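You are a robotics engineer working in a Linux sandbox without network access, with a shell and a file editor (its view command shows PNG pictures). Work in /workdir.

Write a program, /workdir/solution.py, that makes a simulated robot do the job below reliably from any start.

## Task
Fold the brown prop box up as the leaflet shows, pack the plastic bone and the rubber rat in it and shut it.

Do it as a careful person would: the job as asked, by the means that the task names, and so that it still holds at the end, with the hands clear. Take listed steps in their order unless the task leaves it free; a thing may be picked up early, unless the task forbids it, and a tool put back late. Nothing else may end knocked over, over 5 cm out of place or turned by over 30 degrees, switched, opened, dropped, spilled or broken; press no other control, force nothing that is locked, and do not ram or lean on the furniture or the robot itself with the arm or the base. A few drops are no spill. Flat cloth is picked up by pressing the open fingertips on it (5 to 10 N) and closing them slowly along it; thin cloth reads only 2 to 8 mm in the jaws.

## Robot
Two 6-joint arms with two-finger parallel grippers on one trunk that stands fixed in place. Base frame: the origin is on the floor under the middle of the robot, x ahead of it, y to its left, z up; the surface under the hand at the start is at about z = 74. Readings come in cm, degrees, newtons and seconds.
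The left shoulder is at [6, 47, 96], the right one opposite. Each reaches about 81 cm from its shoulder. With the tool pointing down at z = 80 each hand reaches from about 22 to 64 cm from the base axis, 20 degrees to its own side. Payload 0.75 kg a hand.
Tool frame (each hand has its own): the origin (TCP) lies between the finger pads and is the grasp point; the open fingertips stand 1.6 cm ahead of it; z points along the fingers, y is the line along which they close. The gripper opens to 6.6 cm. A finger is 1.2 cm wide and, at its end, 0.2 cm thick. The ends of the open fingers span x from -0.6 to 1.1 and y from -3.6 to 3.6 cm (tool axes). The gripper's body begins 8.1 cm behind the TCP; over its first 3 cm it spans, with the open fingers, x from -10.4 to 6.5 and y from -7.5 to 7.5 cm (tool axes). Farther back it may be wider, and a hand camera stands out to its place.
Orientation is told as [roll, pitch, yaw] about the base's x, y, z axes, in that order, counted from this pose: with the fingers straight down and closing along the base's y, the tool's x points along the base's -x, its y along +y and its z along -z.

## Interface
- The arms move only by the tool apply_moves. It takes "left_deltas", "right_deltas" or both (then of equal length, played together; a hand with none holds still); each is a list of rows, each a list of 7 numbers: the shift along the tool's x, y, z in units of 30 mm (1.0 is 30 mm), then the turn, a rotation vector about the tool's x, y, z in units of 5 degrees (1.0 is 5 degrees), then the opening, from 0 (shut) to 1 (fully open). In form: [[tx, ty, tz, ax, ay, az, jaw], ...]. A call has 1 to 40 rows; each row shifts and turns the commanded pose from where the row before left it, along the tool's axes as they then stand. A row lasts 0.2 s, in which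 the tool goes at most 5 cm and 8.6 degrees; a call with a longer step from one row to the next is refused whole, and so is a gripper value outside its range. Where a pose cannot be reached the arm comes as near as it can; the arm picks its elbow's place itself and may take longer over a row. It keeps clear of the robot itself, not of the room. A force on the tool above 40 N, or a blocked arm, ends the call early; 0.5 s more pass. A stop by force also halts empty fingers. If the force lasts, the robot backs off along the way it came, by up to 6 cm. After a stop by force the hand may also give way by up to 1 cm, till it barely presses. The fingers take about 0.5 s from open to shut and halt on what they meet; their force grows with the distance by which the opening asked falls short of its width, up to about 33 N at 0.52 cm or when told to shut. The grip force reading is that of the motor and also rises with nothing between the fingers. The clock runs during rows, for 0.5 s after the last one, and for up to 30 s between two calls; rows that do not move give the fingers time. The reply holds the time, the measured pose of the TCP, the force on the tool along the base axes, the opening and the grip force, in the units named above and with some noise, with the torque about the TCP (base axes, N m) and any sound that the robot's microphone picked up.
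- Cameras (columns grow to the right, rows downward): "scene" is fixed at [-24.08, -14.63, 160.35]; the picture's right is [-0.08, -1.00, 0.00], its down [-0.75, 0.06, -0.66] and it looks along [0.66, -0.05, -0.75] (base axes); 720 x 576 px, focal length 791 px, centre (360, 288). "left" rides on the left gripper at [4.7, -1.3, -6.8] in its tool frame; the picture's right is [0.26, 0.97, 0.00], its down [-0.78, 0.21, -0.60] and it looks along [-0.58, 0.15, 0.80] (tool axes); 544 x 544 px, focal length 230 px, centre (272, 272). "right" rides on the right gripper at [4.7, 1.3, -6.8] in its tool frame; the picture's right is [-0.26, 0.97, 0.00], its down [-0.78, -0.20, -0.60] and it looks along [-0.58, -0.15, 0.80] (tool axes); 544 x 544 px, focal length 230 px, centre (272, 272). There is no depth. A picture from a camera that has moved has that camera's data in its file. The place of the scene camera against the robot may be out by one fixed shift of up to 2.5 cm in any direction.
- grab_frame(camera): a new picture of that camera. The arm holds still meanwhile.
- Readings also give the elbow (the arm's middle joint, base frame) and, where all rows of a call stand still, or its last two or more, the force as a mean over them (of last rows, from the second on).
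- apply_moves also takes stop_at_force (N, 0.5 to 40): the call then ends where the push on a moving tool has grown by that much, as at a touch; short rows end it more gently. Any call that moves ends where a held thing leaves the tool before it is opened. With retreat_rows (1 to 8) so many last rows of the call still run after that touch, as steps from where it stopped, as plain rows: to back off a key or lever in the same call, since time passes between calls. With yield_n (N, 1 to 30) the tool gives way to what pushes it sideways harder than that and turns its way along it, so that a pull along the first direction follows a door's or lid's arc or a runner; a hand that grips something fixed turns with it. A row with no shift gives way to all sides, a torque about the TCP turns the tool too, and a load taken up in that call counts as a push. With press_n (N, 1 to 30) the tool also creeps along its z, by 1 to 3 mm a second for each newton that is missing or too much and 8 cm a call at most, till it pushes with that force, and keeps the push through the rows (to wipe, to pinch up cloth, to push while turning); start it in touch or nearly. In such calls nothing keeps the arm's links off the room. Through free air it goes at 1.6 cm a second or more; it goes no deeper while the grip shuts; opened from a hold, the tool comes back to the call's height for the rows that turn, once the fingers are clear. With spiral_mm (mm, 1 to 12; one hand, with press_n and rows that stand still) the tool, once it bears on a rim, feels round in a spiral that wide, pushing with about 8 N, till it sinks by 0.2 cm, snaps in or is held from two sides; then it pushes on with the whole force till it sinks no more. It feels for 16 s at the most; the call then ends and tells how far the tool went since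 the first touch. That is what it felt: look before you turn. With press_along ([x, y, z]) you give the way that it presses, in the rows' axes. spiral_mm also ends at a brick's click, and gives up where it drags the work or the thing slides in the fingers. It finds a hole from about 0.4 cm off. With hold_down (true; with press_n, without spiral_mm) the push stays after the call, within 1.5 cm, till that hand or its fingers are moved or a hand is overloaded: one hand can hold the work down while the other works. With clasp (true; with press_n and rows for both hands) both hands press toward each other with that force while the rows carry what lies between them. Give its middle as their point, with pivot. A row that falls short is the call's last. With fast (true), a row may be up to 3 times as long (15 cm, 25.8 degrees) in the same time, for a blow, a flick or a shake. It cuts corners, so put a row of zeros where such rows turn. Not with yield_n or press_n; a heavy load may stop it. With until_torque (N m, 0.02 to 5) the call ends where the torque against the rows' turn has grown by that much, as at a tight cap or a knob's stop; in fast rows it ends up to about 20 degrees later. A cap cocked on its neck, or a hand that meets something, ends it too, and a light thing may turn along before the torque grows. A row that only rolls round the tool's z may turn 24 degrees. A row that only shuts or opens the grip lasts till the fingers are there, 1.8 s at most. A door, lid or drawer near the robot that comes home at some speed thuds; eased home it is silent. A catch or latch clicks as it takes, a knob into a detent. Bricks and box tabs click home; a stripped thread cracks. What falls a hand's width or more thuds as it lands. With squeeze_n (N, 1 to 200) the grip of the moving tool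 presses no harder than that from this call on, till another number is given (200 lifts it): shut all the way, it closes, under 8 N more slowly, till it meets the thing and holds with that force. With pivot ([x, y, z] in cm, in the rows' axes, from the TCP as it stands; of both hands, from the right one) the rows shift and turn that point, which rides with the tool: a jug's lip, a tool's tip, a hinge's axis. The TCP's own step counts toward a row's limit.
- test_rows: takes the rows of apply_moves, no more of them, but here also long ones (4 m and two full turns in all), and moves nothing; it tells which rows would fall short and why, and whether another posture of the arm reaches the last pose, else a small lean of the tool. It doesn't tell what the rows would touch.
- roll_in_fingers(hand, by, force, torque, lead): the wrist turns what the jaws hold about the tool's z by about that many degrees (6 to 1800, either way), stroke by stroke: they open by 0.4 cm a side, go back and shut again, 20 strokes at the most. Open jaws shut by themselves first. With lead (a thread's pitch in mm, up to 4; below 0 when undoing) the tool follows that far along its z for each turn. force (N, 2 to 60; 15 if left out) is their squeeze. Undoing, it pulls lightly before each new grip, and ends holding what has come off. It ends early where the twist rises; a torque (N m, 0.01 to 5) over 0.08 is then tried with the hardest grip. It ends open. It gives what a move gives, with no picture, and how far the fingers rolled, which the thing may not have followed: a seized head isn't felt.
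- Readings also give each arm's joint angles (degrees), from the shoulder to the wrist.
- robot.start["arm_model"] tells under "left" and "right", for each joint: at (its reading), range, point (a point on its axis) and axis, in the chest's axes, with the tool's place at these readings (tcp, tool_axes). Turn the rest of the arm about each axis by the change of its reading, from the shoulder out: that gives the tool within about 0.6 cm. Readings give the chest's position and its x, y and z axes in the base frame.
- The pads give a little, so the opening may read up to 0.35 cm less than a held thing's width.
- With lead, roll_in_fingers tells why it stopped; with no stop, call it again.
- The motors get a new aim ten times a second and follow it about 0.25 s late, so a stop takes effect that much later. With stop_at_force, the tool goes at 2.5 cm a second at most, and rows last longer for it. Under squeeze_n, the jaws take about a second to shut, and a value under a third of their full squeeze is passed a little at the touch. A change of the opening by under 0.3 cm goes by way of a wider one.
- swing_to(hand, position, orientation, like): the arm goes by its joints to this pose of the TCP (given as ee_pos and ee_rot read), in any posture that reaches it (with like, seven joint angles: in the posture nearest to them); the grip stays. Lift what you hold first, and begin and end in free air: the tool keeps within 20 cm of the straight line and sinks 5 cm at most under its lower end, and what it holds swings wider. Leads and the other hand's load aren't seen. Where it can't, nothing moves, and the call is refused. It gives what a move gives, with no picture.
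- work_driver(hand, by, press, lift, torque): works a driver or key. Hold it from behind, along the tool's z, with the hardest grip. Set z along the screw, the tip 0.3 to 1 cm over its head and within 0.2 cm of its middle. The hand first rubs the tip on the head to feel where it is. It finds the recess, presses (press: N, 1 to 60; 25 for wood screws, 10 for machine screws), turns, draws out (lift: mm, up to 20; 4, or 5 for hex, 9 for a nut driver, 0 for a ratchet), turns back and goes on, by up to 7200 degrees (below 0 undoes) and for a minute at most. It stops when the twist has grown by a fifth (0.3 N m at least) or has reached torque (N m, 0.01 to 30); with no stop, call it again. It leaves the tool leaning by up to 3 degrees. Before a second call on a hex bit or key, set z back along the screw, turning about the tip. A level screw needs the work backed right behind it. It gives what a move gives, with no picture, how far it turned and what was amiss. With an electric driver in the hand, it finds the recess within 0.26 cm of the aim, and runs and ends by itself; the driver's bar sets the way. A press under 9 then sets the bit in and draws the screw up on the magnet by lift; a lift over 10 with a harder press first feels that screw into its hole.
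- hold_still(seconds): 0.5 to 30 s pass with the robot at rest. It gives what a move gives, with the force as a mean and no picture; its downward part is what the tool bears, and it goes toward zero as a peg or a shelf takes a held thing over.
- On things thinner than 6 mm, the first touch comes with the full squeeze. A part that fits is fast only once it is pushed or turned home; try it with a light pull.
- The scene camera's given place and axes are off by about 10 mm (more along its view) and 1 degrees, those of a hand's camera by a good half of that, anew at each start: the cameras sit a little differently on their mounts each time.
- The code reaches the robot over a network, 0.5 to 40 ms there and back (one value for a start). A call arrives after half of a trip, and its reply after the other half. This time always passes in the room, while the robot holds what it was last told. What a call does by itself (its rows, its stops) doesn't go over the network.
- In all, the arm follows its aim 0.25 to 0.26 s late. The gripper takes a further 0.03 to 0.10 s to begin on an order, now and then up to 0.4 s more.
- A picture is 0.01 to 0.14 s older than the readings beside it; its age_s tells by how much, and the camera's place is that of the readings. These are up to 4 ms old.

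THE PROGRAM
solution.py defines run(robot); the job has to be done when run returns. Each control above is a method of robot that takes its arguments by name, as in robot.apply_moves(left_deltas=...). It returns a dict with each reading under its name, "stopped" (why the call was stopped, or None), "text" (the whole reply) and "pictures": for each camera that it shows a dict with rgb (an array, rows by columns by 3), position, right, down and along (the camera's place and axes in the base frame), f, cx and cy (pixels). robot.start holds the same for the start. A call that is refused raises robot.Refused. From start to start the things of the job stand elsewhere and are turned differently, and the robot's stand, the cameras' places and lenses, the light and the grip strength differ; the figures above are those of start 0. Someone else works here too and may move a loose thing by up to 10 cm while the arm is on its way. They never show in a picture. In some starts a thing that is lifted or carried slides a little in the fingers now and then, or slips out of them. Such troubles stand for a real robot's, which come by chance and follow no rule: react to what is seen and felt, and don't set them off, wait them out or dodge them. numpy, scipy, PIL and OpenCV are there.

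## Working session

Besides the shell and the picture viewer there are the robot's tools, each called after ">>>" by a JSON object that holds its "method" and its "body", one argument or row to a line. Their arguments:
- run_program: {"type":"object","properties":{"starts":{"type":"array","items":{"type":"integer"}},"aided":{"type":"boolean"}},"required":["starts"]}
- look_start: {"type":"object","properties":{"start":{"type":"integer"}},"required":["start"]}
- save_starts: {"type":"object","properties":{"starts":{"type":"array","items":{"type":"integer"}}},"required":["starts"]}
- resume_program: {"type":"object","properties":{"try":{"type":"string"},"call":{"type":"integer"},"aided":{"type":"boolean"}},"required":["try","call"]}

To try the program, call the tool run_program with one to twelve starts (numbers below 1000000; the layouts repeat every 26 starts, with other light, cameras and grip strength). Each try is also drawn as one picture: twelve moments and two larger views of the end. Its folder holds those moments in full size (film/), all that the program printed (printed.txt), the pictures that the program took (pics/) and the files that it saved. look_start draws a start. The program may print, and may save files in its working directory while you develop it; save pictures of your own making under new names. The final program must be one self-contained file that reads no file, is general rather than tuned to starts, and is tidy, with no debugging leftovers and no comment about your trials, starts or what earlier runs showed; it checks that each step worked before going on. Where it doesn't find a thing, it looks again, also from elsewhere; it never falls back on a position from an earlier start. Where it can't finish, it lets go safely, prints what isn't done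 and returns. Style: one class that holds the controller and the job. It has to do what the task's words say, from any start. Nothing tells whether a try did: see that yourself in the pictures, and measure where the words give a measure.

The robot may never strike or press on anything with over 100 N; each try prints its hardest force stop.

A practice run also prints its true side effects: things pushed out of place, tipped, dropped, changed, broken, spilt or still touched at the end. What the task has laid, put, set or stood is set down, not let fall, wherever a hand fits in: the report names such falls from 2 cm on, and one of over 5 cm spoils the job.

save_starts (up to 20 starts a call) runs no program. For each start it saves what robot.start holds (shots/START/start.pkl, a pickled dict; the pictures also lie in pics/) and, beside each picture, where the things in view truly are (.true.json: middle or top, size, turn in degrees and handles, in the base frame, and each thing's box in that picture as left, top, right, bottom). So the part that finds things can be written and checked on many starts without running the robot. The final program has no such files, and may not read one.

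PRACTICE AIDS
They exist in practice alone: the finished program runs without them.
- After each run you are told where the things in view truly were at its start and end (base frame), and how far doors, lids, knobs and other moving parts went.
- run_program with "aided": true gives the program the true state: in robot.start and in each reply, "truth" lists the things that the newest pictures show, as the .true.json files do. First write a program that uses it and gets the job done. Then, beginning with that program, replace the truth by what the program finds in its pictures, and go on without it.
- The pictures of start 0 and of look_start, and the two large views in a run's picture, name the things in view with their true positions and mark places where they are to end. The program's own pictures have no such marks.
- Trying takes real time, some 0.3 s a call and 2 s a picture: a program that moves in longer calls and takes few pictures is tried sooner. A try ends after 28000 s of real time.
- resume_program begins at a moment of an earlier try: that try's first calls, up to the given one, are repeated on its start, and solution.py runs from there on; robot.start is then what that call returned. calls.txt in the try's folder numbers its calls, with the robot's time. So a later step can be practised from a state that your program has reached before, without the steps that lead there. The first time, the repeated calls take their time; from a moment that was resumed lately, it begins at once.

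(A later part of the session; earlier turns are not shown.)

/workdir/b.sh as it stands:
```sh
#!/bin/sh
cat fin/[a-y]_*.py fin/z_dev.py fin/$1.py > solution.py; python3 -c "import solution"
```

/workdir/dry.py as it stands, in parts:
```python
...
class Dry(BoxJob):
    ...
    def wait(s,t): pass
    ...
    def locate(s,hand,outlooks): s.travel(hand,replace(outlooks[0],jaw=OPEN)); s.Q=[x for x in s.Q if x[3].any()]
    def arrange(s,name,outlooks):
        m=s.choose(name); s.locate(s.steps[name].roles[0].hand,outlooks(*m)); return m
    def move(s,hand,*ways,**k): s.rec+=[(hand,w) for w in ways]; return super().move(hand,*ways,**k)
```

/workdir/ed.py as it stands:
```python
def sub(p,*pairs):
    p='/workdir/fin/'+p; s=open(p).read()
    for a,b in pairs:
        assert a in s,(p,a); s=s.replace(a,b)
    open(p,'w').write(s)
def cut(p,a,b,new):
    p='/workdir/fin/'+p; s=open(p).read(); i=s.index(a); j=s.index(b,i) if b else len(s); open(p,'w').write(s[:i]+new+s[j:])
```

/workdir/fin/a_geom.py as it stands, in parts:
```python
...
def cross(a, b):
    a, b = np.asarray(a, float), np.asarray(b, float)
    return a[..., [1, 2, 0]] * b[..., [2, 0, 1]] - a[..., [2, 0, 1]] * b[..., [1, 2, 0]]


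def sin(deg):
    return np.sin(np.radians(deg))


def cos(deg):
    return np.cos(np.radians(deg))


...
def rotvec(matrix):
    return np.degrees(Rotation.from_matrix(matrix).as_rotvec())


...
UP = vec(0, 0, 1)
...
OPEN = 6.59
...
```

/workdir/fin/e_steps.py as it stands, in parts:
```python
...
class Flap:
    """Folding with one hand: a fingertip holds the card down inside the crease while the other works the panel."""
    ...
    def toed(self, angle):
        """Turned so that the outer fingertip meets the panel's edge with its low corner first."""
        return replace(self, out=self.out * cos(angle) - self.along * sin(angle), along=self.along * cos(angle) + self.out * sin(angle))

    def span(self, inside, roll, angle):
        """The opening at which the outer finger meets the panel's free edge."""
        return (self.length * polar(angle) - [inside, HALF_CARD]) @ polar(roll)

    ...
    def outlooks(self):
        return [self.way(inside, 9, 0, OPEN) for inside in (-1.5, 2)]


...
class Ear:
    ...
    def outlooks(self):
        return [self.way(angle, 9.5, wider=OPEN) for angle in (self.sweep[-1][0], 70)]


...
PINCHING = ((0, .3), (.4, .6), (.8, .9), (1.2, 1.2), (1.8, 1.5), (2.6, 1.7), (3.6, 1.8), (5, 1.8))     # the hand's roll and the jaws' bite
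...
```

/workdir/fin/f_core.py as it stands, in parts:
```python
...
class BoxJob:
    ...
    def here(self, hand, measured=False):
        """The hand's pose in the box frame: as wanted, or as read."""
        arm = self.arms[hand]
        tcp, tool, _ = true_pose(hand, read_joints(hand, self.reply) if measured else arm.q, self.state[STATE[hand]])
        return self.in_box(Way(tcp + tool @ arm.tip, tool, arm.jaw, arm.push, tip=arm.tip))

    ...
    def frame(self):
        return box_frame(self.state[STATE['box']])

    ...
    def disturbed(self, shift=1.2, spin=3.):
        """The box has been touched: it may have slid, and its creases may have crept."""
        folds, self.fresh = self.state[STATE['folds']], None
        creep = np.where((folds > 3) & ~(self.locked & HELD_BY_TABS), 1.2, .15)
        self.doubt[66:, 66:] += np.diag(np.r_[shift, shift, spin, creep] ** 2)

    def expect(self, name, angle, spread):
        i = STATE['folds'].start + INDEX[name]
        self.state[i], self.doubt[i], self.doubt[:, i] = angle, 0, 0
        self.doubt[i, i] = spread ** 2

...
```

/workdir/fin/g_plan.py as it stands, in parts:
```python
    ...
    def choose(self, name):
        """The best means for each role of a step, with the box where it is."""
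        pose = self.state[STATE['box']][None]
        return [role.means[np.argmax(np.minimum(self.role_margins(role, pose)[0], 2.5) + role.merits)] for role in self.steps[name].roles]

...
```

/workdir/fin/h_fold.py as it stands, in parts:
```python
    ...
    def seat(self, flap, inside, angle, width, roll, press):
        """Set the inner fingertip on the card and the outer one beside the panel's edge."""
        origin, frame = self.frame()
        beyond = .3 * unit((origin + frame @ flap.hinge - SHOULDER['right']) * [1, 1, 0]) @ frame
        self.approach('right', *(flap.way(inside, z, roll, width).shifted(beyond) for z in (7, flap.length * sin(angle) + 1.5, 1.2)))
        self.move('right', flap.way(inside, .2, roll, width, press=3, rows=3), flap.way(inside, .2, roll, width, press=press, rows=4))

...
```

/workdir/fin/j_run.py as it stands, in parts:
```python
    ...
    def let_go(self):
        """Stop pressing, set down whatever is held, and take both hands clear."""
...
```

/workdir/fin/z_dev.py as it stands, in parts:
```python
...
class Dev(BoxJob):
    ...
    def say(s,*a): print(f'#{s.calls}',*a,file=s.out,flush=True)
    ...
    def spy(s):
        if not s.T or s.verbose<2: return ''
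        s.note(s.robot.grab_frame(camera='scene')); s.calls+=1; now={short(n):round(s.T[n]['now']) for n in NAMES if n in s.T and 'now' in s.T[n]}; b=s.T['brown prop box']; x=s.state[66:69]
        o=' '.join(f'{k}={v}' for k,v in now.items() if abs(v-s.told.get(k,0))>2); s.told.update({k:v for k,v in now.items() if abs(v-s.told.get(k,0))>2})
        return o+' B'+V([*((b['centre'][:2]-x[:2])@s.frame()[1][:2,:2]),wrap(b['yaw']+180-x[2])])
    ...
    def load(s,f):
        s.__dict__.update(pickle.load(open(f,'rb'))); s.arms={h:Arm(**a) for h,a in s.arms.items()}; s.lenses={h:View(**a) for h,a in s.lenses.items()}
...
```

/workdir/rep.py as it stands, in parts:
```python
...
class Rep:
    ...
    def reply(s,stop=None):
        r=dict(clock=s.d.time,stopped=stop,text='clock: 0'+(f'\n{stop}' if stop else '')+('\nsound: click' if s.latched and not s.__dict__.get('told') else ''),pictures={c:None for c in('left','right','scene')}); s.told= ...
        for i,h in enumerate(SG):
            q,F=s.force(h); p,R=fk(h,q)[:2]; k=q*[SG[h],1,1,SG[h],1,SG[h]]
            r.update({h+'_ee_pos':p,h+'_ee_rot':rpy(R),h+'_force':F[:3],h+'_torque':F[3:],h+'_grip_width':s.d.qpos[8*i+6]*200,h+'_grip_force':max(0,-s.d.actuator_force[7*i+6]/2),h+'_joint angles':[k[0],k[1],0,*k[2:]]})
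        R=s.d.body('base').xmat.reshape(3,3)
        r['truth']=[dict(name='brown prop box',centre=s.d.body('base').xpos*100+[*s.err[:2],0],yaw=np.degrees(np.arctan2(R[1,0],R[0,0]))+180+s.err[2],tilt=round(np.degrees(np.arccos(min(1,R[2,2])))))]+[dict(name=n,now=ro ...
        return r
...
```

```bash
cd /workdir; grep -n "class Flap" -A75 fin/e_steps.py; grep -n "PINCHING\|DIPS\|_BENDING" fin/[a-e]*.py
```

```text
6:class Flap:
7-    """Folding with one hand: a fingertip holds the card down inside the crease while the other works the panel."""
8-    hinge: np.ndarray
9-    out: np.ndarray
10-    length: float
11-    along: np.ndarray
12-    slant: float
13-    corner: int
14-
15-    def way(self, inside, z, roll, width, jaw=None, press=0, rows=1):
16-        """The inner fingertip at (inside, z) from the crease, the outer one `width` from it and `roll` higher."""
17-        closing = self.out * cos(roll) + UP * sin(roll)
18-        fingers = (self.out * sin(roll) - UP * cos(roll)) * cos(self.slant) + self.along * sin(self.slant)
19-        tool = aim(fingers, -self.corner * np.sign(cross(closing, fingers) @ self.along) * closing)
20-        return Way(self.hinge + self.out * inside + UP * z + closing * width / 2, tool,
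21-                   np.clip(width if jaw is None else jaw, 0, OPEN), -press * UP, rows, (1.1 if self.corner > 0 else -.6, 0, 1.7))
22-
23-    def toed(self, angle):
24-        """Turned so that the outer fingertip meets the panel's edge with its low corner first."""
25-        return replace(self, out=self.out * cos(angle) - self.along * sin(angle), along=self.along * cos(angle) + self.out * sin(angle))
26-
27-    def span(self, inside, roll, angle):
28-        """The opening at which the outer finger meets the panel's free edge."""
29-        return (self.length * polar(angle) - [inside, HALF_CARD]) @ polar(roll)
30-
31-    def gap(self, inside, roll, angle):
32-        """The opening at which the outer finger meets the panel anywhere."""
33-        face = np.linspace(0, self.length)[:, None] * polar(angle) + HALF_CARD * polar(angle - 90) - [inside, .1]
34-        height = face @ polar(roll + 90)
35-        return np.clip((face @ polar(roll) - .06 * height)[height > min(0, height.max() - .01)].max(), .3, OPEN)
36-
37-    def outlooks(self):
38-        return [self.way(inside, 9, 0, OPEN) for inside in (-1.5, 2)]
39-
40-
41-# The two sweeps of an ear: the inner fingertip's distance and bearing from the corner, by how much the
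42-# jaws lead the ear at some of its angles, the slants that serve, and the ear's first and last angle
43-EAR_SWEEPS = ((4.8, 170, ((0, 70), (25, 8)), (0, 10, -10, 20), (-14, 74)),
44-              (4.6, 242, ((33, 60, 100, 145), (22, 32, 25, 5)), (20, 10, 27), (33, 150)))
45-EAR_CARD = {name: np.vstack([surface_samples(name, .2) + z * UP for z in (-HALF_CARD, HALF_CARD)]) for name in NAMES if 'ear' in name}
46-
47-
48-@dataclass
49-class Ear:
50-    """Turning an ear in: one fingertip holds the base down and the other sweeps round it."""
51-    name: str
52-    sweep: tuple
53-    slant: float
54-    flip: int
55-    wall: float = 85
56-
57-    def way(self, angle, z=.2, press=0, rows=1, wider=0):
58-        distance, bearing, lead = self.sweep[:3]
59-        mirror = vec(1 if 'left' in self.name else -1, 1 if 'front' in self.name else -1, 1)
60-        anchor = mirror * vec(*(distance * polar(bearing) + [8.15, 8.33]), 0)
61-        card, width = panel_point(self.name, EAR_CARD[self.name], {self.name: angle, PANELS[self.name][0]: self.wall}), 5
62-        for _ in range(2):
63-            roll = max(4.5, np.degrees(.25 / max(width, 2)))
64-            closing, side, up = (about(2, angle + np.interp(angle, *lead)) @ about(1, -roll) @ about(0, -self.slant)).T * mirror
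65-            foot = anchor + .6 * abs(side[2]) * UP
66-            sideways, outward, height = np.array([side, closing, up]) @ (card - foot - .3 * UP).T
67-            width = (outward - .07 * height - 4 * np.max([0 * height, -height, abs(sideways) - .6 - .39 * height], 0)).max()
68-        width = np.clip(width + wider, 0, OPEN)
69-        return Way(foot + z * UP + closing * width / 2, aim(-up, self.flip * closing), width, -press * UP, rows)
70-
71-    def astride(self, angle, z):
72-        """Above the start of a sweep, moved out so that the outer finger is well clear of the ear."""
73-        way = self.way(angle, z, wider=OPEN)
74-        return way.shifted(self.flip * way.R[:, 1] * np.clip(self.way(angle).jaw + 1.3 - OPEN, 0, None))
75-
76-    def outlooks(self):
77-        return [self.way(angle, 9.5, wider=OPEN) for angle in (self.sweep[-1][0], 70)]
78-
79-
80-@dataclass
81-class Across:
fin/e_steps.py:172:WALL_BENDING = ((85, 5, 14), (100, 25, 14), (120, 36, 16), (140, 36, 18), (153, 32, 20))
fin/e_steps.py:173:WING_BENDING = ((85, 8, 12), (100, 26, 13), (125, 36, 14), (150, 35, 15), (168, 22, 16))
fin/e_steps.py:174:PINCHING = ((0, .3), (.4, .6), (.8, .9), (1.2, 1.2), (1.8, 1.5), (2.6, 1.7), (3.6, 1.8), (5, 1.8))     # the hand's roll and the jaws' bite
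fin/e_steps.py:175:DIPS = (-.6, -1.7, .6, -2.8, -.6, 1.7, -1.7)     # changes of the hand's roll, tried in turn where a panel's edge is not caught
```

```bash
cd /workdir; for s in 1 7 12 15; do python3 lg.py 058_start$s | grep -E "^#[0-9]+ (2ls|3rs|10llw|11rlw|12lf)" | cut -c1-420; echo; done; ls runs/058_start15 | grep -v shot | head -30; sed -n 1,60p fin/d_ways.py; grep -n "HALF_CARD =\|^TIP\|^OPEN\|^STIFF\|^FRICTION" fin/a_geom.py
```

```text
#31 2ls: |drag (37,-3,-1)>(38,-24,12) |S 15/16 |S 27/28 |S 36/36 |S 69/69 |O 84/84
#84 3rs: |drag (32,-22,5)>(40,-24,6) |S 27/27 |S 52/53 |S 72/71 |O |! r:F40(-5.1,0.3,1.6) 86/87
#495 10llw: |S 12~5/3 |S 25~3/11 |S |! r:F40(7.1,-23.3,0.5) 29~3/24 |S 39~3/34 |S 68/67 |O 92/95
#549 11rlw: |drag (34,-9,-3)>(40,-10,0) |S 35~3/35 |S 74/74 |O 99/100
#585 12lf: |S 30~3/35 |S 64/67

#31 2ls: |drag (49,-19,-12)>(38,-24,-6) |S 5/5 |S 17/17 |S 27/28 |S 37/36 |drag (35,-22,-10)>(38,-24,-6) |S 69/69 |O 83/82
#102 3rs: |drag (35,-23,-7)>(44,-24,12) |S 26/25 |S 46/46 |S 72/72 |O 85/86
#486 10llw: |S 7~3/0 |S |S 11~3/0 |S 12~3/0 |drag (37,-7,7)>(40,-10,6) 10~3/0 9~3/0 |S 12~3/1 |S |drag (39,-10,3)>(40,-10,6) 11~3/1 |S 11~3/0 |S 13~3/0 #576 SETBACK raising the left lid wing the left lid wing does not stay up
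#580 10llw: |drag (39,-10,2)>(40,-10,6) 12~3/0 |S 13~3/0 |S |drag (39,-10,3)>(40,-10,6) 11~3/0 |S 13~3/1 |S 14~3/0 |S 14~3/1 |drag (39,-10,1)>(40,-10,6) 12~3/1 |S 13~3/1 #661 SETBACK raising the left lid wing the left lid wing does not stay up
#665 10llw: 12~3/1 |S 13~3/2 |drag (39,-10,2)>(40,-10,6) 11~3/2 |S 13/7 |S 23~6/15 |drag (39,-10,1)>(40,-10,6) 16~3/15 |S |! r:left (7.5,-23.5,1.3) |! r:left (7.6,-23.5,1.4) 23~5/13 |drag (39,-10,1)>(40,-10,6) 15~3/13 |S 26~4/24 |drag (39,-10,2)>(40,-10,6) 24/24 |S 24~3/18 |drag (39,-9,2)>(40,-10,6) |S 27~5/18 |drag (39,-10,1)>(40,-10,6) 22~3/18 |S 24~3/18 |drag (39,-10,2)>(40,-10,6) 23~3/18 |S 27~5/18 #822 SETBACK r

#31 2ls: |carry rubber rat 2.2 left (28,18,90) (0.0,0.4,-0.9) |carry rubber rat 2.2 left (28,18,90) (0.0,0.4,-0.9) [#48 BAD l 29:1.00] |sight rubber rat True (54.0,26.0,12.0) (0.4,-0.6,2.0) |carry rubber rat 2.3 left (28,18,270) (0.2,0.5,-0.8) |sight rubber rat True (28.3,18.0,90.0) (0.7,0.6,2.0) |drag (46,4,-37)>(44,-16,-30) |S |! right OUT: row 1 (row 1: the arm can't take that pose from this posture; short by 0.0 
#82 2ls: |S |! right OUT: row 1 (row 1: the arm can't take that pose from this posture; short by 0.0 cm and 3.0 degrees) (9 3/3 |drag (38,-16,-32)>(44,-16,-30) |! r:F40(-0.1,0.1,0.4) |S |! right OUT: row 1 (row 1: the arm can't take that pose from this posture; short by 0.0 cm and 3.0 degrees) (9 21/23 |drag (39,-16,-34)>(44,-16,-30) |! r:F40(-0.1,0.0,0.3) |S |! right OUT: row 1 (row 1: the arm can't take that pose f
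#137 2ls: |S |! right OUT: row 1 (row 1: the arm can't take that pose from this posture; short by 0.0 cm and 3.0 degrees) (8 |! r:F40(7.8,-0.1,1.1) 34~3/26 |drag (40,-14,-34)>(44,-16,-30) |S |! right OUT: row 1 (row 1: the arm can't take that pose from this posture; short by 0.0 cm and 3.0 degrees) (8 35/36 |drag (41,-15,-36)>(44,-16,-30) |! r:F40(-0.2,0.0,0.3) |S |! right OUT: row 1 (row 1: the arm can't take that p
#214 3rs: |drag (42,-15,-34)>(42,-24,6) |S 27/28 |S |! r:F40(-7.8,0.3,2.1) 27/24 |S 46/54 |S |! r:left (-7.0,-0.1,1.1) 80/79 |O 86/85
#594 10llw: |S 13~4/0 |S 15~3/1 |S 14~3/1 |S |S |! right OUT: row 1 (row 1: the arm can't take that pose from this posture; short by 0.0 cm and 3.0 degrees) (7 25~3/1 |S |! r:F41(8.1,-23.5,0.1) 30~3/-0 |S 19~4/1 |drag (37,-9,0)>(38,-10,6) 14~3/1 11~3/1 10~3/1 |S 13~3/1 |S #682 SETBACK raising the left lid wing the left lid wing does not stay up
#686 10llw: |S 12~3/0 |drag (36,-10,1)>(38,-10,6) 7~3/0 |S 12~3/1 |S |S |drag (36,-9,0)>(38,-10,6) 7~3/1 |S 12~3/1 |S 13~3/1 |S 11~4/1 |drag (36,-9,0)>(38,-10,6) 6~3/1 |S 12~3/0 |S 12~3/1 #793 SETBACK raising the left lid wing the left lid wing does not stay up
#797 10llw: |drag (36,-10,2)>(38,-10,6) 9~3/1 6/1 |S 12~3/0 |S 12~3/1 |S 11~3/1 |drag (36,-9,1)>(38,-10,6) 8~3/1 |S 11~3/0 |S 12~3/1 |S |drag (36,-9,-1)>(38,-10,6) 9~3/1 |S 12~3/1 |S 12~3/2 |S 15~3/3 #902 SETBACK raising the left lid wing the left lid wing does not stay up #904 END t=2329 real=2981 False []

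#31 2ls: |S |! right OUT: row 1 (row 1: the arm can't take that pose from this posture; short by 0.0 cm and 3.0 degrees) (9 10/10 |S |! r:F40(9.8,-0.8,0.1) 32/33 |S 37/36 |S 71/71 |O 83/82
#76 3rs: |drag (36,-22,-13)>(42,-24,6) |S 22~4/27 |S 51/52 |S 71/71 |O 86/87
#422 10llw: |S |! right OUT: row 1 (row 1: the arm can't take that pose from this posture; short by 0.0 cm and 3.0 degrees) (7 17~4/12 |S |! r:F48(8.5,-23.3,0.1) |! right OUT: row 1 (row 1: the arm can't take that pose from this posture; short by 0.0 cm and 3.0 degrees) (7 25~3/7 21/7 |S |! r:F41(8.5,-23.2,0.1) |! right OUT: row 1 (row 1: the arm can't take that pose from this posture; short by 0.0 cm and 4.0 degrees
#482 10llw: |S |! right OUT: row 1 (row 1: the arm can't take that pose from this posture; short by 0.0 cm and 4.0 degrees) (7 23~3/15 22~3/15 |S |! r:F40(7.9,-23.8,0.1) |! right OUT: row 1 (row 1: the arm can't take that pose from this posture; short by 0.0 cm and 4.0 degrees) (6 38~7/8 21~4/8 |S |! r:F42(7.9,-23.0,0.1) |! right OUT: row 1 (row 1: the arm can't take that pose from this posture; short by 0.0 cm and 5
#642 10llw: 26~3/11 |S |! r:F42(8.6,-23.4,0.1) 20~3/16 |S |! right OUT: row 1 (row 1: the arm can't take that pose from this posture; short by 0.0 cm and 3.0 degrees) (6 29~3/24 |S |! r:F50(8.3,-23.5,0.1) 41/37 |S |! right OUT: row 1 (row 1: the arm can't take that pose from this posture; short by 0.0 cm and 3.0 degrees) (6 69/67 |drag (38,-17,-18)>(38,-12,6) 68/67 |O |! r:left (6.0,-23.5,0.7) 79/77 |drag (37,-12,-2)
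#721 11rlw: |S 1/2 |S 30~3/32 |S 64/62 |O 103/98
#756 12lf: |S 20~5/33 |S 67/67

calls.txt
film
film.png
log.txt
pics
printed.txt
solution.py
state0.pkl
state120.pkl
state138.pkl
state157.pkl
state17.pkl
state175.pkl
state212.pkl
state31.pkl
state356.pkl
state422.pkl
state482.pkl
state642.pkl
state721.pkl
state756.pkl
state76.pkl
state775.pkl
state801.pkl
state827.pkl
state839.pkl


# ---------------------------------------------------------------- poses of the hand

@dataclass
class Way:
    """A place `p` for the tool's point `tip` and tool axes `R`, with the jaw opening (cm) and the push wanted there."""
    p: np.ndarray
    R: np.ndarray
    jaw: float = OPEN
    push: tuple = (0, 0, 0)
    rows: int = 1
    tip: tuple = tuple(TIP)

    @property
    def tcp(self):
        return self.p - self.R @ self.tip

    def shifted(self, offset, **changes):
        return replace(self, p=self.p + offset, **changes)

    def raised(self, height, **changes):
        return self.shifted(height * UP, **{'push': (0, 0, 0), 'rows': 1, **changes})

    def carried(self, origin, frame):
        return replace(self, p=origin + frame @ self.p, R=frame @ self.R, push=frame @ self.push)


# Balls (x, y, z, radius in tool axes) round the gripper's rail, motor, cameras and wrist, and round one finger
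GRIPPER = np.array([(0, y, -9.8, 2.2) for y in (-5.8, -3, 0, 3, 5.8)]
                   + [(-9, 0, -13, 3.3), (-4.5, 0, -13, 2.5), (4.9, 0, -8.4, 2.1), (0, 0, -14, 3.8), (0, 0, -20, 4.5)])
FINGER = np.array([(.25, .2, 1.1, .6), (.25, .5, -1.3, 1.3), (.25, .9, -4.8, 2.2)])
GRIPPER_CORNERS = np.array([(x, s * y, z) for x, y, z in ((-10.4, 2.5, -10.2), (6.5, 2, -7), (2, 7.5, -8.1), (-2, 7.5, -8.1))
                            for s in (1, -1)])


def hand_balls(tcp, tool, jaw):
    """Centres and radii of the balls round a hand, for any array of poses."""
    finger = FINGER + [0, jaw / 2, 0, 0]
    balls = np.vstack([GRIPPER, finger, finger * [1, -1, 1, 1]])
    return tcp[..., None, :] + balls[:, :3] @ np.swapaxes(tool, -1, -2), balls[:, 3]


def gap_between(ways, others):
    """The least distance between two hands, each in any of its poses."""
    (a, a_radii), (b, b_radii) = ((np.vstack(x), np.hstack(r)) for x, r in
                                  (zip(*(hand_balls(w.tcp, w.R, w.jaw) for w in group)) for group in (ways, others)))
    return (np.linalg.norm(a[:, None] - b, axis=-1) - a_radii[:, None] - b_radii).min()


def viewing(point, tool, height, ahead=.4):
    """The pose with these tool axes whose camera sees a point of the table `ahead` of the fingers (a slope), from `height` + 8."""
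    ray = tool @ vec(-ahead, 0, .9)
    return Way(vec(*point, 0) + ray * (height + 8) / min(ray[2], -.3) - tool @ vec(4.5, 0, -8.4), tool)


def box_frame(pose):
    """Origin and axes of the box for any array of (x, y, yaw)."""
    return pose * [1, 1, 0] + TABLE_Z * UP, about(2, pose[..., 2])
98:OPEN = 6.59
99:TIP = vec(.25, 0, 1.65)
100:STIFFNESS = vec(1.4, 4.2, 5, .8, 1.2, .17)      # N m per degree of each joint
101:FRICTION = vec(.15, 1.14, .4, .15, .28, .17)    # degrees by which each joint trails
223:HALF_CARD = .15
```

```bash
cd /workdir; cat fin/x3.py; sed -n 176,320p fin/e_steps.py
```

```text
def trial(s,name,P=0,S=11,press=26,dip=-.5,top=8,toe=0,**ch):
    flap=replace(s.choose(name)[0],**{**dict(along=vec(0,-1,0),slant=12,corner=-1),**ch}); s.locate('right',flap.outlooks())
    flap=replace(flap,along=flap.along*cos(toe)+flap.out*sin(toe),out=flap.out*cos(toe)-flap.along*sin(toe))
    angle=s.T[name]['now']
    inside = max(-2.4, flap.length * cos(angle) + .85 - OPEN)
    level = dip - np.degrees(.22 / flap.span(inside, 0, angle))
    width, way = flap.span(inside, level, angle), partial(flap.way, inside, .2)
    s.seat(flap, inside, angle, min(OPEN, width + 1), level, press)
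    side=lambda w:replace(w,push=w.push-P*flap.out)
    ways=[way(level + roll, width, width - bite, press) for roll, bite in PINCHING]+[way(r,width,width-1.8,press) for r in np.linspace(level+5,top,4)[1:]]
    s.move('right', way(level, width, width, press, 3), *map(side,ways), squeeze_n=S); w0=s.width('right'); s.wait(2)
    h=s.here('right',True); w1=s.width('right'); g1=s.reply['right_grip_force']
    s.verbose=2; b=s.spy().split('B')[1]; s.verbose=0
    s.say('EXP',f'P{P} S{S} d{dip} toe{toe} sl{flap.slant} c{flap.corner} {angle:.1f}->{s.T[name]["now"]:.1f} w{w0:.1f},{w1:.1f} g{g1:.0f}','e'+V(h.p-ways[-1].p),'r'+V(rotvec(h.R@ways[-1].R.T)),b)
    s.move('right',way(top,width,press=press),way(top,OPEN,press=15,rows=3),way(4,OPEN,press=5,rows=3),flap.way(inside,5,0,OPEN),learn=False)
    s.disturbed(); s.locate('right',flap.outlooks()); s.expect(name,s.T[name]['now'],1)
def run(robot):
    s=Dev(robot); s.load('/workdir/runs/058_start7/state486.pkl')
    name='left lid wing'; s.arrange(name,Flap.outlooks)
    for k in (dict(),dict(toe=-5),dict(toe=5),dict(slant=4),dict(slant=24),dict(dip=-1.6),dict(slant=0),dict(P=-4,S=14),dict(corner=1),dict()):
        try: trial(s,name,**k)
        except Stuck as e: s.say('EXP',k,e); s.let_go()
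# front wall, wall top, inner wall; the finger's place on the inner wall; the hand's roll; its push along y and z
ROLLING = np.array([(42, 52, 1, 2.6, 48, 0, 0), (52, 62, 3, 2.6, 50, -1, -1), (62, 70, 5, 2.6, 52, -2, -1.5),
                    (74, 72, 5, 2.6, 54, -4, -1), (81, 77, 5, 2.7, 48, -4, -2.5), (83, 88, 7, 2.8, 38, -3, -4),
                    (85, 93, 14, 3.1, 28, -3, -5), (89, 96, 30, 3.3, 19, -3, -6), (90, 97, 46, 4, 12, -3, -5)])


def lid_point(wall, lid, along):
    return vec(-8.65, HALF_CARD) + 4.9 * polar(180 - wall) + along * polar(180 - wall - lid)


# ---------------------------------------------------------------- the steps, and what room each needs

class Role:
    """The ways in which one hand can do its part of a step; each option is (means, key poses, merit)."""

    def __init__(self, hand, options, reach=57):
        self.hand, self.reach = hand, reach
        self.means, groups, self.merits = zip(*options)
        self.ways = [way for group in groups for way in group]
        self.starts = np.cumsum([0] + [len(group) for group in groups[:-1]])
        self.tcps, self.tools = np.array([w.tcp for w in self.ways]), np.array([w.R for w in self.ways])


class Step:
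    """The hands' roles, the folds made before, and the points of the blank that need the table under them."""

    def __init__(self, roles, folds, support=()):
        self.roles, self.support = roles, np.array([(x, y) for x in (-6.5, 6.5) for y in (-7, 7)] + list(support))
        card = box_points(fold_vector(folds))[:, :2]
        self.outline = np.array([panel_point(name, (*corner, 0), folds) for name in NAMES for corner in PANELS[name][3]])
        low = [centre[:2] + radius * polar(a) for role in roles for way in role.ways
               for centre, radius in zip(*hand_balls(way.tcp, way.R, way.jaw)) if centre[2] - radius < 3.2 for a in range(0, 360, 60)]
        self.footprint, self.zone = cKDTree(card), cKDTree(np.vstack([card] + low))


def clearance(way, obstacles):
    """How far a hand, but for its fingertips, stays from the points in a tree."""
    centres, radii = hand_balls(way.tcp, way.R, way.jaw)
    return (obstacles.query(centres)[0] - radii).min()


def raised_card(folds):
    points = box_points(folds)
    return np.vstack([points[points[:, 2] > 1], 99 * UP])


def flap_role(hinge, out, length, slants, rolls=(-4, 12, 28, 42)):
    flaps = [Flap(vec(*hinge, 0), vec(*out, 0), length, side * vec(out[1], out[0], 0), slant, corner)
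             for side in (1, -1) for slant in slants for corner in (1, -1)]
    return Role('right', [(f, [f.way(-1, .3, roll, 6) for roll in rolls] + [f.way(-4, .3, 0, 6), f.way(-2, 9, 0, 6)],
                           .15 * f.corner - .02 * f.slant) for f in flaps], 54)


def ear_role(name, sweep):
    ears = [Ear(name, sweep, slant, flip) for slant in sweep[3] for flip in (1, -1)]
    return Role('right', [(e, e.outlooks()[:1] + [e.way(a) for a in np.linspace(*sweep[-1], 4)], -.2 * sweep[3].index(e.slant))
                          for e in ears])


def holder_role(hand, point, tilts, azimuths, others, folds):
    """Shut fingertips that hold the blank down at a point, clear of the card and of the other hand's poses."""
    card, options = cKDTree(raised_card(fold_vector(folds))), []
    for tilt, azimuth, yaw in product(tilts, azimuths, range(0, 360, 30)):
        tool = aim(lean(azimuth, tilt), vec(*polar(yaw), 0))
        way = Way(vec(*point), tool, 0, tip=(.25 - .6 * np.clip(8 * tool[2, 0], -1, 1), 0, 1.68))
        room = min(gap_between([way], others) - 1.5, clearance(way, card) - .5)
        if room > 0:
            options.append((way, [way, way.raised(10)], .3 * min(room, 2) - .01 * tilt))
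    return Role(hand, sorted(options, key=lambda option: -option[2])[:30])


def grasp_role(hand):
    """Grasps of a thing that lies along the x axis."""
    options = []
    for roll, slant in product(range(-24, 25, 12), range(-50, 51, 10)):
        way = Way(vec(0, 0, .5 + 1.4 * abs(sin(roll)) + .6 * abs(sin(slant))), about(0, roll) @ about(1, slant) @ DOWN, 5.6)
        options.append((way, [way, way.raised(9)], -.04 * abs(roll) - .02 * abs(slant)))
    return Role(hand, options, 59.5)


def wall_pinches(folds):
    """Poses with the fingers on either side of a raised side wall."""
    ways = []
    for (name, x), y, slant, flip in product((('left side', 1), ('right side', -1)), (-2, 2), range(-30, 31, 15), (1, -1)):
        angle = folds[INDEX[name]]
        up = vec(x * cos(angle), 0, sin(angle))
        if angle > 60:
            ways.append(Way(vec(8.15 * x, y, HALF_CARD) + 2.8 * up, aim(vec(0, sin(slant), 0) - cos(slant) * up, vec(flip, 0, 0)), 4))
    return ways


def blank_presses():
    """Poses with both open fingertips on the flat blank."""
    return [Way(vec(0, y, .2), about(2, yaw) @ about(1, slant) @ DOWN, tip=(.25 + .85 * np.sign(slant), 0, 1.68))
            for y, yaw, slant in product((0, -4.5, 5, -21), range(0, 360, 30), range(-28, 29, 14))]


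def tray_margin(pose):
    """How far a thing in the tray is from where the lid's wings and flap come down."""
    x, y = item_points(pose).T
    return min((4.7 - abs(x)).min(), (y + 6).min(), (3.6 - y).min())


def plan_steps():
    """All steps in their order."""
    steps, folds, left = {}, {}, Across()

    def add(name, roles, result, support=()):
        steps[name] = Step(roles, dict(folds), support)
        folds.update(result)

    for name, x in (('left side', 1), ('right side', -1)):
        add(name, [flap_role((8.15 * x, 0), (x, 0), 4.9, (10, 16))], {name: 85}, [(13 * x, 0)])
    for name in ('left front ear', 'right front ear', 'left back ear', 'right back ear'):
        add(name, [ear_role(name, sweep) for sweep in EAR_SWEEPS], {name: 78})
    add('inner wall', [flap_role((0, 13.56), (0, 1), 5.22, (12, 17), (-4, 12, 28))], {}, [(0, 19.5)])

    lifter = Across(-3)
    lifting = [lifter.front((21, 3), 46, 2.5), lifter.front((22, 9), 46, 2.5), *map(lifter.under_inner_wall, (5, 60, 104))]
    add('wall top', [Role('left', [(lifter, lifting, 0)]),
                     holder_role('right', (0, 10.8, .2), (30, 36), (75, 90, 105), lifting, folds)], {'wall top': 52}, [(-3, 20.5)])
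    rolling = [left.round_inner_wall(0, 52, 3.2, 8), left.round_inner_wall(0, 52, 3.2), left.round_inner_wall(35, 52, 0),
               left.under_front_wall(15), left.under_front_wall(88), left.front((8.8, .2), 2, 3.3)]
    rolling += [left.rolling_in(stage) for stage in (0, 3, 6, 8)]
    add('front wall', [Role('left', [(left, rolling, 0)], 59),
                       holder_role('right', (0, -5, .2), (15, 22, 28), range(0, 181, 30), rolling, folds)],
        {'front wall': 90, 'wall top': 90, 'inner wall': 90}, [(0, 13)])
    pressing = [Way(vec(0, 7.95, 5.3), aim(lean(60, tilt), vec(flip, 0, 0)), 0) for tilt in (18, 10) for flip in (1, -1)]
    add('wall rim', [Role('right', [(way, [way, way.raised(7)], -.1 * (i // 2)) for i, way in enumerate(pressing)])], {})

    for name, x in (('left lid wing', 1), ('right lid wing', -1)):
        add(name, [flap_role((7.7 * x, -23.3), (x, 0), 3.98, (12, 18))], {name: 95}, [(12 * x, -23.3), (0, -28)])
    add('lid flap', [flap_role((0, -29.84), (0, -1), 4.05, (12, 18))], {'lid flap': 70}, [(0, -34.5)])

    hands = [Across(0, flip, slant) for flip in (1, -1) for slant in (0, 10)]
    raising = Role('right', [(a, [a.round_lid_flap(rise, 70, 0) for rise in (0, 30, 60, 80)]
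                              + [a.round_lid_flap(rise, 70, 3.5, 7) for rise in (0, 40)], -.02 * a.slant) for a in hands], 59)
    add('back wall', [raising, holder_role('left', (-1, 2.2, .2), (25, 31, 37), (-85, -70, -55, -40), raising.ways[:2], folds)],
        {'back wall': 28})
    holding = [Across(-5).on_wall_top(5.2), Across(-5).on_wall_top(11, 4)]
    hands = [Across(2.5, -1, slant) for slant in (10, 5)]
    shutting = [(a, [a.between((-35, 20), -45), a.behind_lid(28, 0, 14, -65, off=4), a.on_lid(5.6)]
                 + [group[-1] for group in a.closing(28, 0, 70)], .03 * a.slant) for a in hands]
    add('lid', [Role('right', shutting, 59), Role('left', [(Across(-5), holding, 0)])], {})
    return steps
```

```bash
cd /workdir; cat > fin/x3.py <<'E'
def probe(s,flap,name,want):
    h=s.here('right',True); s.verbose=2; b=s.spy().split('B')[1]; s.verbose=0
    ax=cross(flap.out,UP); e=h.p-want.p; F=s.frame()[1].T@s.reply['right_force']
    return f"[a{s.T[name]['now']:.0f} w{s.width('right')-want.jaw:+.1f} r{rotvec(h.R@want.R.T)@ax:+.1f} e{e@flap.out:+.1f},{e[2]:+.1f} F{F@flap.out:.0f},{F[2]:.0f} B{b[1:-1].split(',')[0]}]"
def trial(s,name,dip=-.6,S=11,press=26,top=8,toe=4,deep=-2.4):
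    flap=s.choose(name)[0]; s.locate('right',flap.outlooks()); flap=flap.toed(toe)
    angle=s.T[name]['now']
    inside = max(deep, flap.length * cos(angle) + .85 - OPEN)
    level = (dip - np.degrees(.22 / flap.span(inside, 0, angle)))*(angle<20)
    width, way = flap.span(inside, level, angle), partial(flap.way, inside, .2)
    s.seat(flap, inside, angle, min(OPEN, width + 1), level, press)
    o=probe(s,flap,name,way(level,min(OPEN,width+1)))
    ways=[way(level + roll, width, width - bite, press) for roll, bite in PINCHING]
    s.move('right', way(level, width, width, press, 3), *ways, squeeze_n=S); o+=probe(s,flap,name,replace(ways[-1],jaw=width))
    place=inside+max(0,width-s.width('right')-.15)*(angle<15); roll=level+5
    for t in [x for x in (8,20,31,42) if x<=top]:
        ways=[]
        for roll in np.linspace(roll+1,t,3):
            peak = roll + np.degrees(np.arcsin(min(.95, sin(angle) - place * sin(roll) / flap.length))); width = flap.span(place, roll, peak)
            ways.append(way(roll, width, width - 1.5, np.interp(roll, [15, 42], [press, .7*press])))
        s.move('right',*ways); o+=f' {peak:.0f}'+probe(s,flap,name,replace(ways[-1],jaw=width))
    if top>8: s.wait(3)
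    s.move('right',way(top,width,press=15),way(top,OPEN,press=15,rows=4),way(top/2,OPEN,press=5,rows=3),flap.way(inside,1.2,top/2,OPEN,rows=3),flap.way(inside,7,0,OPEN),learn=False)
    s.disturbed(); s.expect(name,s.T[name]['now'] if top==8 else 30,1 if top==8 else 15); s.locate('right',flap.outlooks()); s.expect(name,s.T[name]['now'],1)
    s.say('EXP',f'd{dip} S{S} P{press} sl{flap.slant} c{flap.corner} al{flap.along[1]:.0f} {angle:.0f}->{s.T[name]["now"]:.0f}',o)
def run(robot):
    n=os.getcwd().split('start')[1]; s=Dev(robot); s.load(glob.glob(f'/workdir/runs/065_start{n}/state3?.pkl')[0])
    name='left side'
    for k in (dict(dip=-1.7),dict(dip=-.6),dict(dip=.6),dict(dip=1.7),dict(dip=2.8),dict(dip=.6,S=6),dict(dip=.6,press=16,S=6),dict(dip=1.2,top=42),dict(top=42,dip=1),dict(top=42,dip=1)):
        try: s.arrange(name,Flap.outlooks); trial(s,name,**k)
        except Stuck as e: s.say('EXP',k,e); s.let_go()
import glob
E
./b.sh x3; ls runs/065_start7/state* runs/065_start23/state* runs/065_start9/state*
```

```text
runs/065_start23/state0.pkl
runs/065_start23/state106.pkl
runs/065_start23/state17.pkl
runs/065_start23/state203.pkl
runs/065_start23/state31.pkl
runs/065_start7/state0.pkl
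runs/065_start7/state120.pkl
runs/065_start7/state17.pkl
runs/065_start7/state178.pkl
runs/065_start7/state32.pkl
runs/065_start9/state0.pkl
runs/065_start9/state121.pkl
runs/065_start9/state17.pkl
runs/065_start9/state214.pkl
runs/065_start9/state31.pkl
```

>>> {"method": "resume_program", "body": {
  "try": "065_start7",
  "call": 32,
  "aided": true
}}

```text
start 7: the program ran to its end; ended at 317 s after 145 calls; force stops 2, the hardest at 40 N; side effects: none; picture: runs/066_start7/film.png
truly, at the start (base frame, cm): brown prop box middle [49.1, -19.3, 74.1], turned 168.0 degrees; plastic bone middle [43.5, 10.1, 75.2], turned 59.0 degrees; brown prop box inside top [49.1, -19.5, 74.3], turned 168.0 degrees; rubber rat middle [57.7, 8.7, 75.3], turned 136.0 degrees; brown prop box right back ear middle [36.5, -28.0, 74.1], turned to 0.0 degrees (shut 90.0, open 0.0); brown prop box back wall middle [46.8, -30.2, 74.1], turned to -0.0 degrees (shut 90.0, open 0.0); brown prop box right lid wing middle [35.2, -38.9, 74.1], turned to 0.0 degrees (shut 90.0, open 0.0); brown prop box right side middle [38.7, -17.1, 74.1], turned to 0.0 degrees (shut 90.0, open 0.0); brown prop box lid middle [44.6, -40.6, 74.1], turned to 0.0 degrees (shut 90.0, open 0.0); brown prop box right front ear middle [41.0, -6.1, 74.1], turned to -0.0 degrees (shut 90.0, open 0.0); brown prop box left back ear middle [57.2, -32.3, 74.1], turned to 0.0 degrees (shut 90.0, open 0.0); brown prop box left lid wing middle [54.0, -42.9, 74.1], turned to 0.0 degrees (shut 90.0, open 0.0); brown prop box lid flap middle [42.6, -50.5, 74.1], turned to 0.0 degrees (shut 90.0, open 0.0); brown prop box left side middle [59.5, -21.5, 74.1], turned to 0.0 degrees (shut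 90.0, open 0.0); brown prop box inner wall middle [52.5, -3.0, 74.1], turned to 0.0 degrees (shut 90.0, open 0.0); brown prop box front wall middle [51.4, -8.4, 74.1], turned to -0.0 degrees (shut 90.0, open 0.0)
truly, at the end (base frame, cm): brown prop box middle [37.0, -23.8, 74.1], turned 173.0 degrees; plastic bone middle [43.5, 10.1, 75.2], turned 59.0 degrees; brown prop box inside top [36.9, -23.9, 74.3], turned 173.0 degrees; rubber rat middle [57.7, 8.7, 75.3], turned 136.0 degrees; brown prop box left side middle [47.5, -25.0, 74.2], turned to 1.0 degrees (shut 90.0, open 0.0); brown prop box left back ear middle [46.2, -36.0, 74.2], turned to 0.3 degrees (shut 90.0, open 0.0); brown prop box left front ear middle [48.8, -13.8, 74.2], turned to 0.4 degrees (shut 90.0, open 0.0); brown prop box back wall middle [35.7, -34.8, 74.2], turned to 0.1 degrees (shut 90.0, open 0.0); brown prop box front wall middle [38.2, -12.7, 74.2], turned to 0.3 degrees (shut 90.0, open 0.0); brown prop box wall top middle [38.6, -9.9, 74.2], turned to -0.0 degrees (shut 90.0, open 0.0); brown prop box inner wall middle [38.9, -7.2, 74.2], turned to -0.0 degrees (shut 90.0, open 0.0); brown prop box right side middle [26.4, -22.5, 74.2], turned to 0.4 degrees (shut 90.0, open 0.0); brown prop box left lid wing middle [44.0, -46.8, 74.2], turned to 0.1 degrees (shut 90.0, open 0.0); brown prop box right back ear middle [25.2, -33.5, 74.2], turned to 0.1 degrees (shut 90.0, open 0.0); brown prop box lid middle [34.5, -45.3, 74.2], turned to -0.1 degrees (shut 90.0, open 0.0); brown prop box right front ear middle [27.7, -11.4, 74.2], turned to 0.2 degrees (shut 90.0, open 0.0)
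truly, parts that move: brown prop box right back ear turns from 90 (shut) to 0 (open) degrees: 0 at the start, 0 to 0.2 on the way, 0.1 at the end; brown prop box back wall turns from 90 (shut) to 0 (open) degrees: -0 at the start, -0.4 to 0.2 on the way, 0.1 at the end; brown prop box right lid wing turns from 90 (shut) to 0 (open) degrees: 0 at the start, 0 to 0 on the way, 0 at the end; brown prop box right side turns from 90 (shut) to 0 (open) degrees: 0 at the start, 0 to 0.4 on the way, 0.4 at the end; brown prop box lid turns from 90 (shut) to 0 (open) degrees: 0 at the start, -0.1 to 0.2 on the way, -0.1 at the end; brown prop box right front ear turns from 90 (shut) to 0 (open) degrees: -0 at the start, -0 to 0.2 on the way, 0.2 at the end; brown prop box left back ear turns from 90 (shut) to 0 (open) degrees: 0 at the start, 0 to 0.3 on the way, 0.3 at the end; brown prop box left lid wing turns from 90 (shut) to 0 (open) degrees: 0 at the start, 0 to 0.2 on the way, 0.1 at the end
```

```bash
cd /workdir; grep -h EXP runs/066*/log.txt | cut -d' ' -f3-
```

```text
d-1.7 S11 P26 sl10 c-1 al-1 0->0 [a0 w-0.0 r+0.9 e+0.2,+0.2 F6,31 B0.2][a4 w-0.5 r+0.1 e+0.1,+0.1 F19,13 B0.1] 9[a12 w-0.2 r-0.2 e+0.0,+0.1 F19,14 B-0.1]
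d-0.6 S11 P26 sl10 c-1 al-1 0->0 [a0 w-0.0 r+0.4 e+0.1,+0.1 F4,32 B0.3][a6 w-0.1 r-0.1 e+0.1,+0.1 F11,13 B0.3] 9[a11 w-0.6 r-0.2 e-0.0,+0.1 F17,13 B-0.1]
d0.6 S11 P26 sl10 c-1 al-1 0->1 [a0 w-0.0 r+0.2 e-0.1,+0.1 F18,33 B0.2][a1 w-1.7 r-1.1 e-0.8,-0.0 F-2,17 B0.3] 7[a1 w-1.3 r-0.5 e-0.5,-0.0 F6,17 B0.4]
d1.7 S11 P26 sl10 c-1 al-1 1->1 [a1 w-0.0 r+0.1 e+0.0,+0.1 F6,32 B0.3][a1 w-0.1 r-0.0 e-0.0,+0.1 F12,17 B0.3] 11[a1 w-1.5 r-0.1 e-0.2,+0.0 F14,14 B0.7]
d2.8 S11 P26 sl10 c-1 al-1 1->0 [a1 w-0.2 r+0.1 e+0.1,+0.1 F9,32 B0.3][a0 w-1.7 r-1.3 e-0.6,-0.0 F6,19 B0.4] 8[a0 w-1.2 r-0.4 e-0.3,+0.0 F1,11 B0.4]
d0.6 S6 P26 sl10 c-1 al-1 0->1 [a0 w-0.0 r-0.2 e+0.0,+0.0 F-9,28 B0.4][a7 w-0.0 r+0.1 e-0.0,+0.1 F15,13 B0.3] 10[a1 w-1.5 r-0.3 e-0.4,-0.0 F12,13 B0.6]
d0.6 S6 P16 sl10 c-1 al-1 1->0 [a1 w-0.0 r+0.0 e-0.0,+0.1 F3,23 B0.3][a7 w+0.0 r-0.0 e-0.1,+0.1 F16,5 B0.2] 10[a0 w-1.4 r-0.4 e-0.4,+0.0 F10,7 B0.1]
d1.2 S11 P26 sl10 c-1 al-1 0->1 [a0 w-0.0 r+0.0 e+0.1,+0.1 F-0,30 B0.3][a1 w-1.6 r-0.9 e-0.6,-0.0 F-3,19 B0.3] 7[a1 w-1.3 r-0.6 e-0.3,-0.0 F4,16 B0.5] 18[a1 w-1.6 r-0.7 e-0.4,-0.1 F8,14 B0.5] 28[a1 w-1.6 r-0.9 e-0.3,-0.2 F3,13 B0.5] 38[a1 w-1.7 r-0.8 e-0.3,-0.4 F-0,23 B0.5]
d1 S11 P26 sl10 c-1 al-1 1->0 [a1 w-0.1 r+0.0 e-0.0,+0.1 F8,32 B0.3][a7 w-0.0 r-0.3 e-0.0,+0.1 F16,14 B0.3] 11[a0 w-1.5 r-0.4 e-0.2,-0.0 F14,14 B-0.1] 25[a0 w-1.6 r-0.5 e-0.2,-0.1 F10,12 B-0.1] 37[a0 w-1.6 r-0.7 e-0.2,-0.2 F6,8 B-0.1] 50[a0 w-1.6 r-0.6 e-0.0,-0.3 F1,23 B-0.1]
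d1 S11 P26 sl10 c-1 al-1 0->1 [a0 w-0.1 r+0.1 e+0.1,+0.1 F14,22 B0.2][a1 w-1.6 r-0.6 e-0.7,+0.0 F2,16 B0.3] 8[a1 w-1.4 r-0.4 e-0.5,-0.0 F5,16 B0.3] 18[a1 w-1.5 r-0.8 e-0.5,-0.1 F10,13 B0.3] 28[a1 w-1.6 r-0.6 e-0.4,-0.2 F7,8 B0.3] 38[a1 w-1.7 r-1.2 e-0.4,-0.3 F2,20 B0.3]
```

```bash
cd /workdir; grep -n "def stroke" -A32 runs/058_start15/solution.py | cut -d- -f2- | cut -c1-170; sed -n 44,60p runs/065_start7/calls.txt | cut -c1-110
```

```text
1615:    def stroke(self, flap, angle, squeeze, top=42, on_to=0, hold=4, dip=0, press=20):
        """Pinch the panel's edge and roll the hand, so that friction lifts it; gives the angle aimed at."""
        inside = max(-2.4, flap.length * cos(angle) + .65 + .2 * (angle < 8) - OPEN)
        level = (dip - np.degrees(.22 / flap.span(inside, 0, angle))) * (angle < 12)
        width, way = flap.span(inside, level, angle), partial(flap.way, inside, .2)
        self.seat(flap, inside, angle, min(OPEN, width + 1), level, press)
        self.move('right', way(level, width, width, press, 3), way(level, width, width - 1.2, press),
                  way(level, width, width - 1.2, press, 5), squeeze_n=squeeze)
        ways = []
        for roll in (level + 2, level + 4, *np.linspace(level + 7, top, 11)):
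            peak = roll + np.degrees(np.arcsin(min(.95, sin(angle) - inside * sin(roll) / flap.length)))
            width = flap.span(inside, roll, peak)
            ways.append(way(roll, width, width - 1.2, press * np.interp(roll, [10, top], [1, .8])))
        self.move('right', *ways)

        def against(a, roll, bite):
            return way(roll, flap.gap(inside, roll, a), flap.gap(inside, roll, a) - bite, .8 * press)

        if on_to > peak > top + 42:
            self.move('right', *(against(a, top, .3) for a in np.linspace(peak, on_to, 8)), squeeze_n=22, learn=False)
            peak = on_to
        self.wait(hold)
        rest = .55 * (peak - 25)
        wide, roll = min(OPEN, flap.gap(inside, 0, rest) + 1.2), top / 2 * (peak <= 90)
        if peak > 90:
            back = [against(a, np.interp(a, [rest, 90, peak], [0, 5, top]), -.3) for a in np.linspace(peak, rest, 12)]
        else:
            back = [way(top, width, press=.8 * press), way(top, wide, press=.8 * press, rows=4), way(roll, wide, press=press / 2)]
        self.move('right', *back, way(roll, wide, press=press / 2, rows=2), flap.way(inside, 1.2, roll, wide, rows=3),
                  flap.way(inside, 7, 0, wide), learn=False)
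        return peak

    def overbend(self, flap, angle, schedule, hold):
-
2165:    def stroke(s,f,a,sq,**k): s.say(f' stroke {a:.0f} sq{sq:.0f}',V(f.along[:2],0),f.slant,f.corner); return super().stroke(f,a,sq,**k)
    def overbend(s,f,a,*k): s.say(f' overbend {a:.0f}'); return super().overbend(f,a,*k)
    def plan_carry(s,name,*a,**k):
        r=super().plan_carry(name,*a,**k); s.say(' carry',name,f'{r[0]:.1f}',r[1],*([V(r[2],0),V(r[3][0].R[:,2])] if r[1] else [])); return r
    def move(s,hand,*ways,**k):
        r=super().move(hand,*ways,**k)
        if s.verbose:
            p=s.here(hand,True).p; s.say('   ',hand[0],V(p),'e'+V(p-ways[-1].p),f'w{s.width(hand):.1f}','F'+V(s.frame()[1].T@s.reply[hand+'_force'],0),s.spy())
        return r
    def spy(s):
        if not s.T or s.verbose<2: return ''
        s.note(s.robot.grab_frame(camera='scene')); s.calls+=1; now={short(n):round(s.T[n]['now']) for n in NAMES if n in s.T and 'now' in s.T[n]}; b=s.T['brown prop box'
        o=' '.join(f'{k}={v}' for k,v in now.items() if abs(v-s.told.get(k,0))>2); s.told.update({k:v for k,v in now.items() if abs(v-s.told.get(k,0))>2})
        return o+' B'+V([*((b['centre'][:2]-x[:2])@s.frame()[1][:2,:2]),wrap(b['yaw']+180-x[2])])
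    def store(s):
        d={k:v for k,v in s.__dict__.items() if k not in('robot','reply','out','steps','margins','fits','last_fit','verbose','last','verb','t0')}; d['arms']={h:vars(a) fo
        d['lenses']={h:{k:(x if k in('f','centre','hidden','axes','eye') else None) for k,x in vars(a).items()} for h,a in s.lenses.items()}
        pickle.dump(d,open(f'state{s.calls}.pkl','wb'))
    def load(s,f):
        s.__dict__.update(pickle.load(open(f,'rb'))); s.arms={h:Arm(**a) for h,a in s.arms.items()}; s.lenses={h:View(**a) for h,a in s.lenses.items()}
    def perform(s,title,work):
        i=[t for t,_,_ in s.stages()].index(title); s.verbose=s.verb.get(i,0); s.say(f'== {i} {title} t={s.reply["clock"]:.0f} real={time.time()-s.t0:.0f}'); s.store()
        if i>s.last: raise StopIteration
        work(); s.verbose=0
    def setback(s,title,trouble): s.say('== SETBACK',title,str(trouble)[:200]); s.verbose=0
    def go(s,last=99,verbose={}):
        s.last,s.verb=last,verbose
        try: s.run()
        except StopIteration: pass
        except Exception as e: s.say('== FAIL',traceback.format_exc()[-900:])
        s.say('== END',f't={s.reply["clock"]:.0f} real={time.time()-s.t0:.0f}',s.lid_is_shut(),list(s.packed))
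def run(robot):
    Dev(robot).go(verbose={8:2,13:2,14:1,15:1,16:2})
44 97.6 s apply_moves
45 100.1 s apply_moves
46 103.5 s apply_moves
47 106.9 s apply_moves
48 112.3 s apply_moves
49 113.9 s apply_moves
50 113.9 s grab_frame
51 117.0 s apply_moves
52 119.5 s apply_moves
53 122.8 s apply_moves
54 125.8 s apply_moves
55 131.2 s apply_moves
56 132.8 s apply_moves
57 132.8 s grab_frame
58 135.8 s apply_moves
59 138.3 s apply_moves
60 141.5 s apply_moves
```

```bash
cd /workdir; python3 - <<'E'
from ed import *
sub('x3.py',("deep=-2.4):","deep=-2.4,jaw=None):"),("way(roll, width, width - 1.5, np","way(roll, width, width - 1.5 if jaw is None else held*jaw, np"),("roll=level+5\n","roll=level+5; held=ways[-1].jaw\n"),
("replace(ways[-1],jaw=width))\n    if top","replace(ways[-1],jaw=width))\n    if top"),
("f'd{dip} S{S} P{press} sl{flap.slant} c{flap.corner} al{flap.along[1]:.0f} ","f'd{dip} S{S} P{press} j{jaw} "),
(" e{e@flap.out:+.1f},{e[2]:+.1f} F{F@flap.out:.0f},{F[2]:.0f} B"," g{s.reply['right_grip_force']:.0f} e{e@flap.out:+.1f} B"),
("dict(dip=-1.7),dict(dip=-.6),dict(dip=.6),dict(dip=1.7),dict(dip=2.8),dict(dip=.6,S=6),dict(dip=.6,press=16,S=6),dict(dip=1.2,top=42),dict(top=42,dip=1),dict(top=42,dip=1)",
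"dict(jaw=1),dict(),dict(jaw=0),dict(jaw=1,dip=-2.8),dict(jaw=1,dip=0),dict(dip=0),dict(jaw=0,dip=0),dict(jaw=1,S=7,press=18),dict(jaw=1,top=42,dip=-1.2),dict(top=42,jaw=0),dict(top=42,jaw=0)"))
E
./b.sh x3
```

```text
(no output)
```

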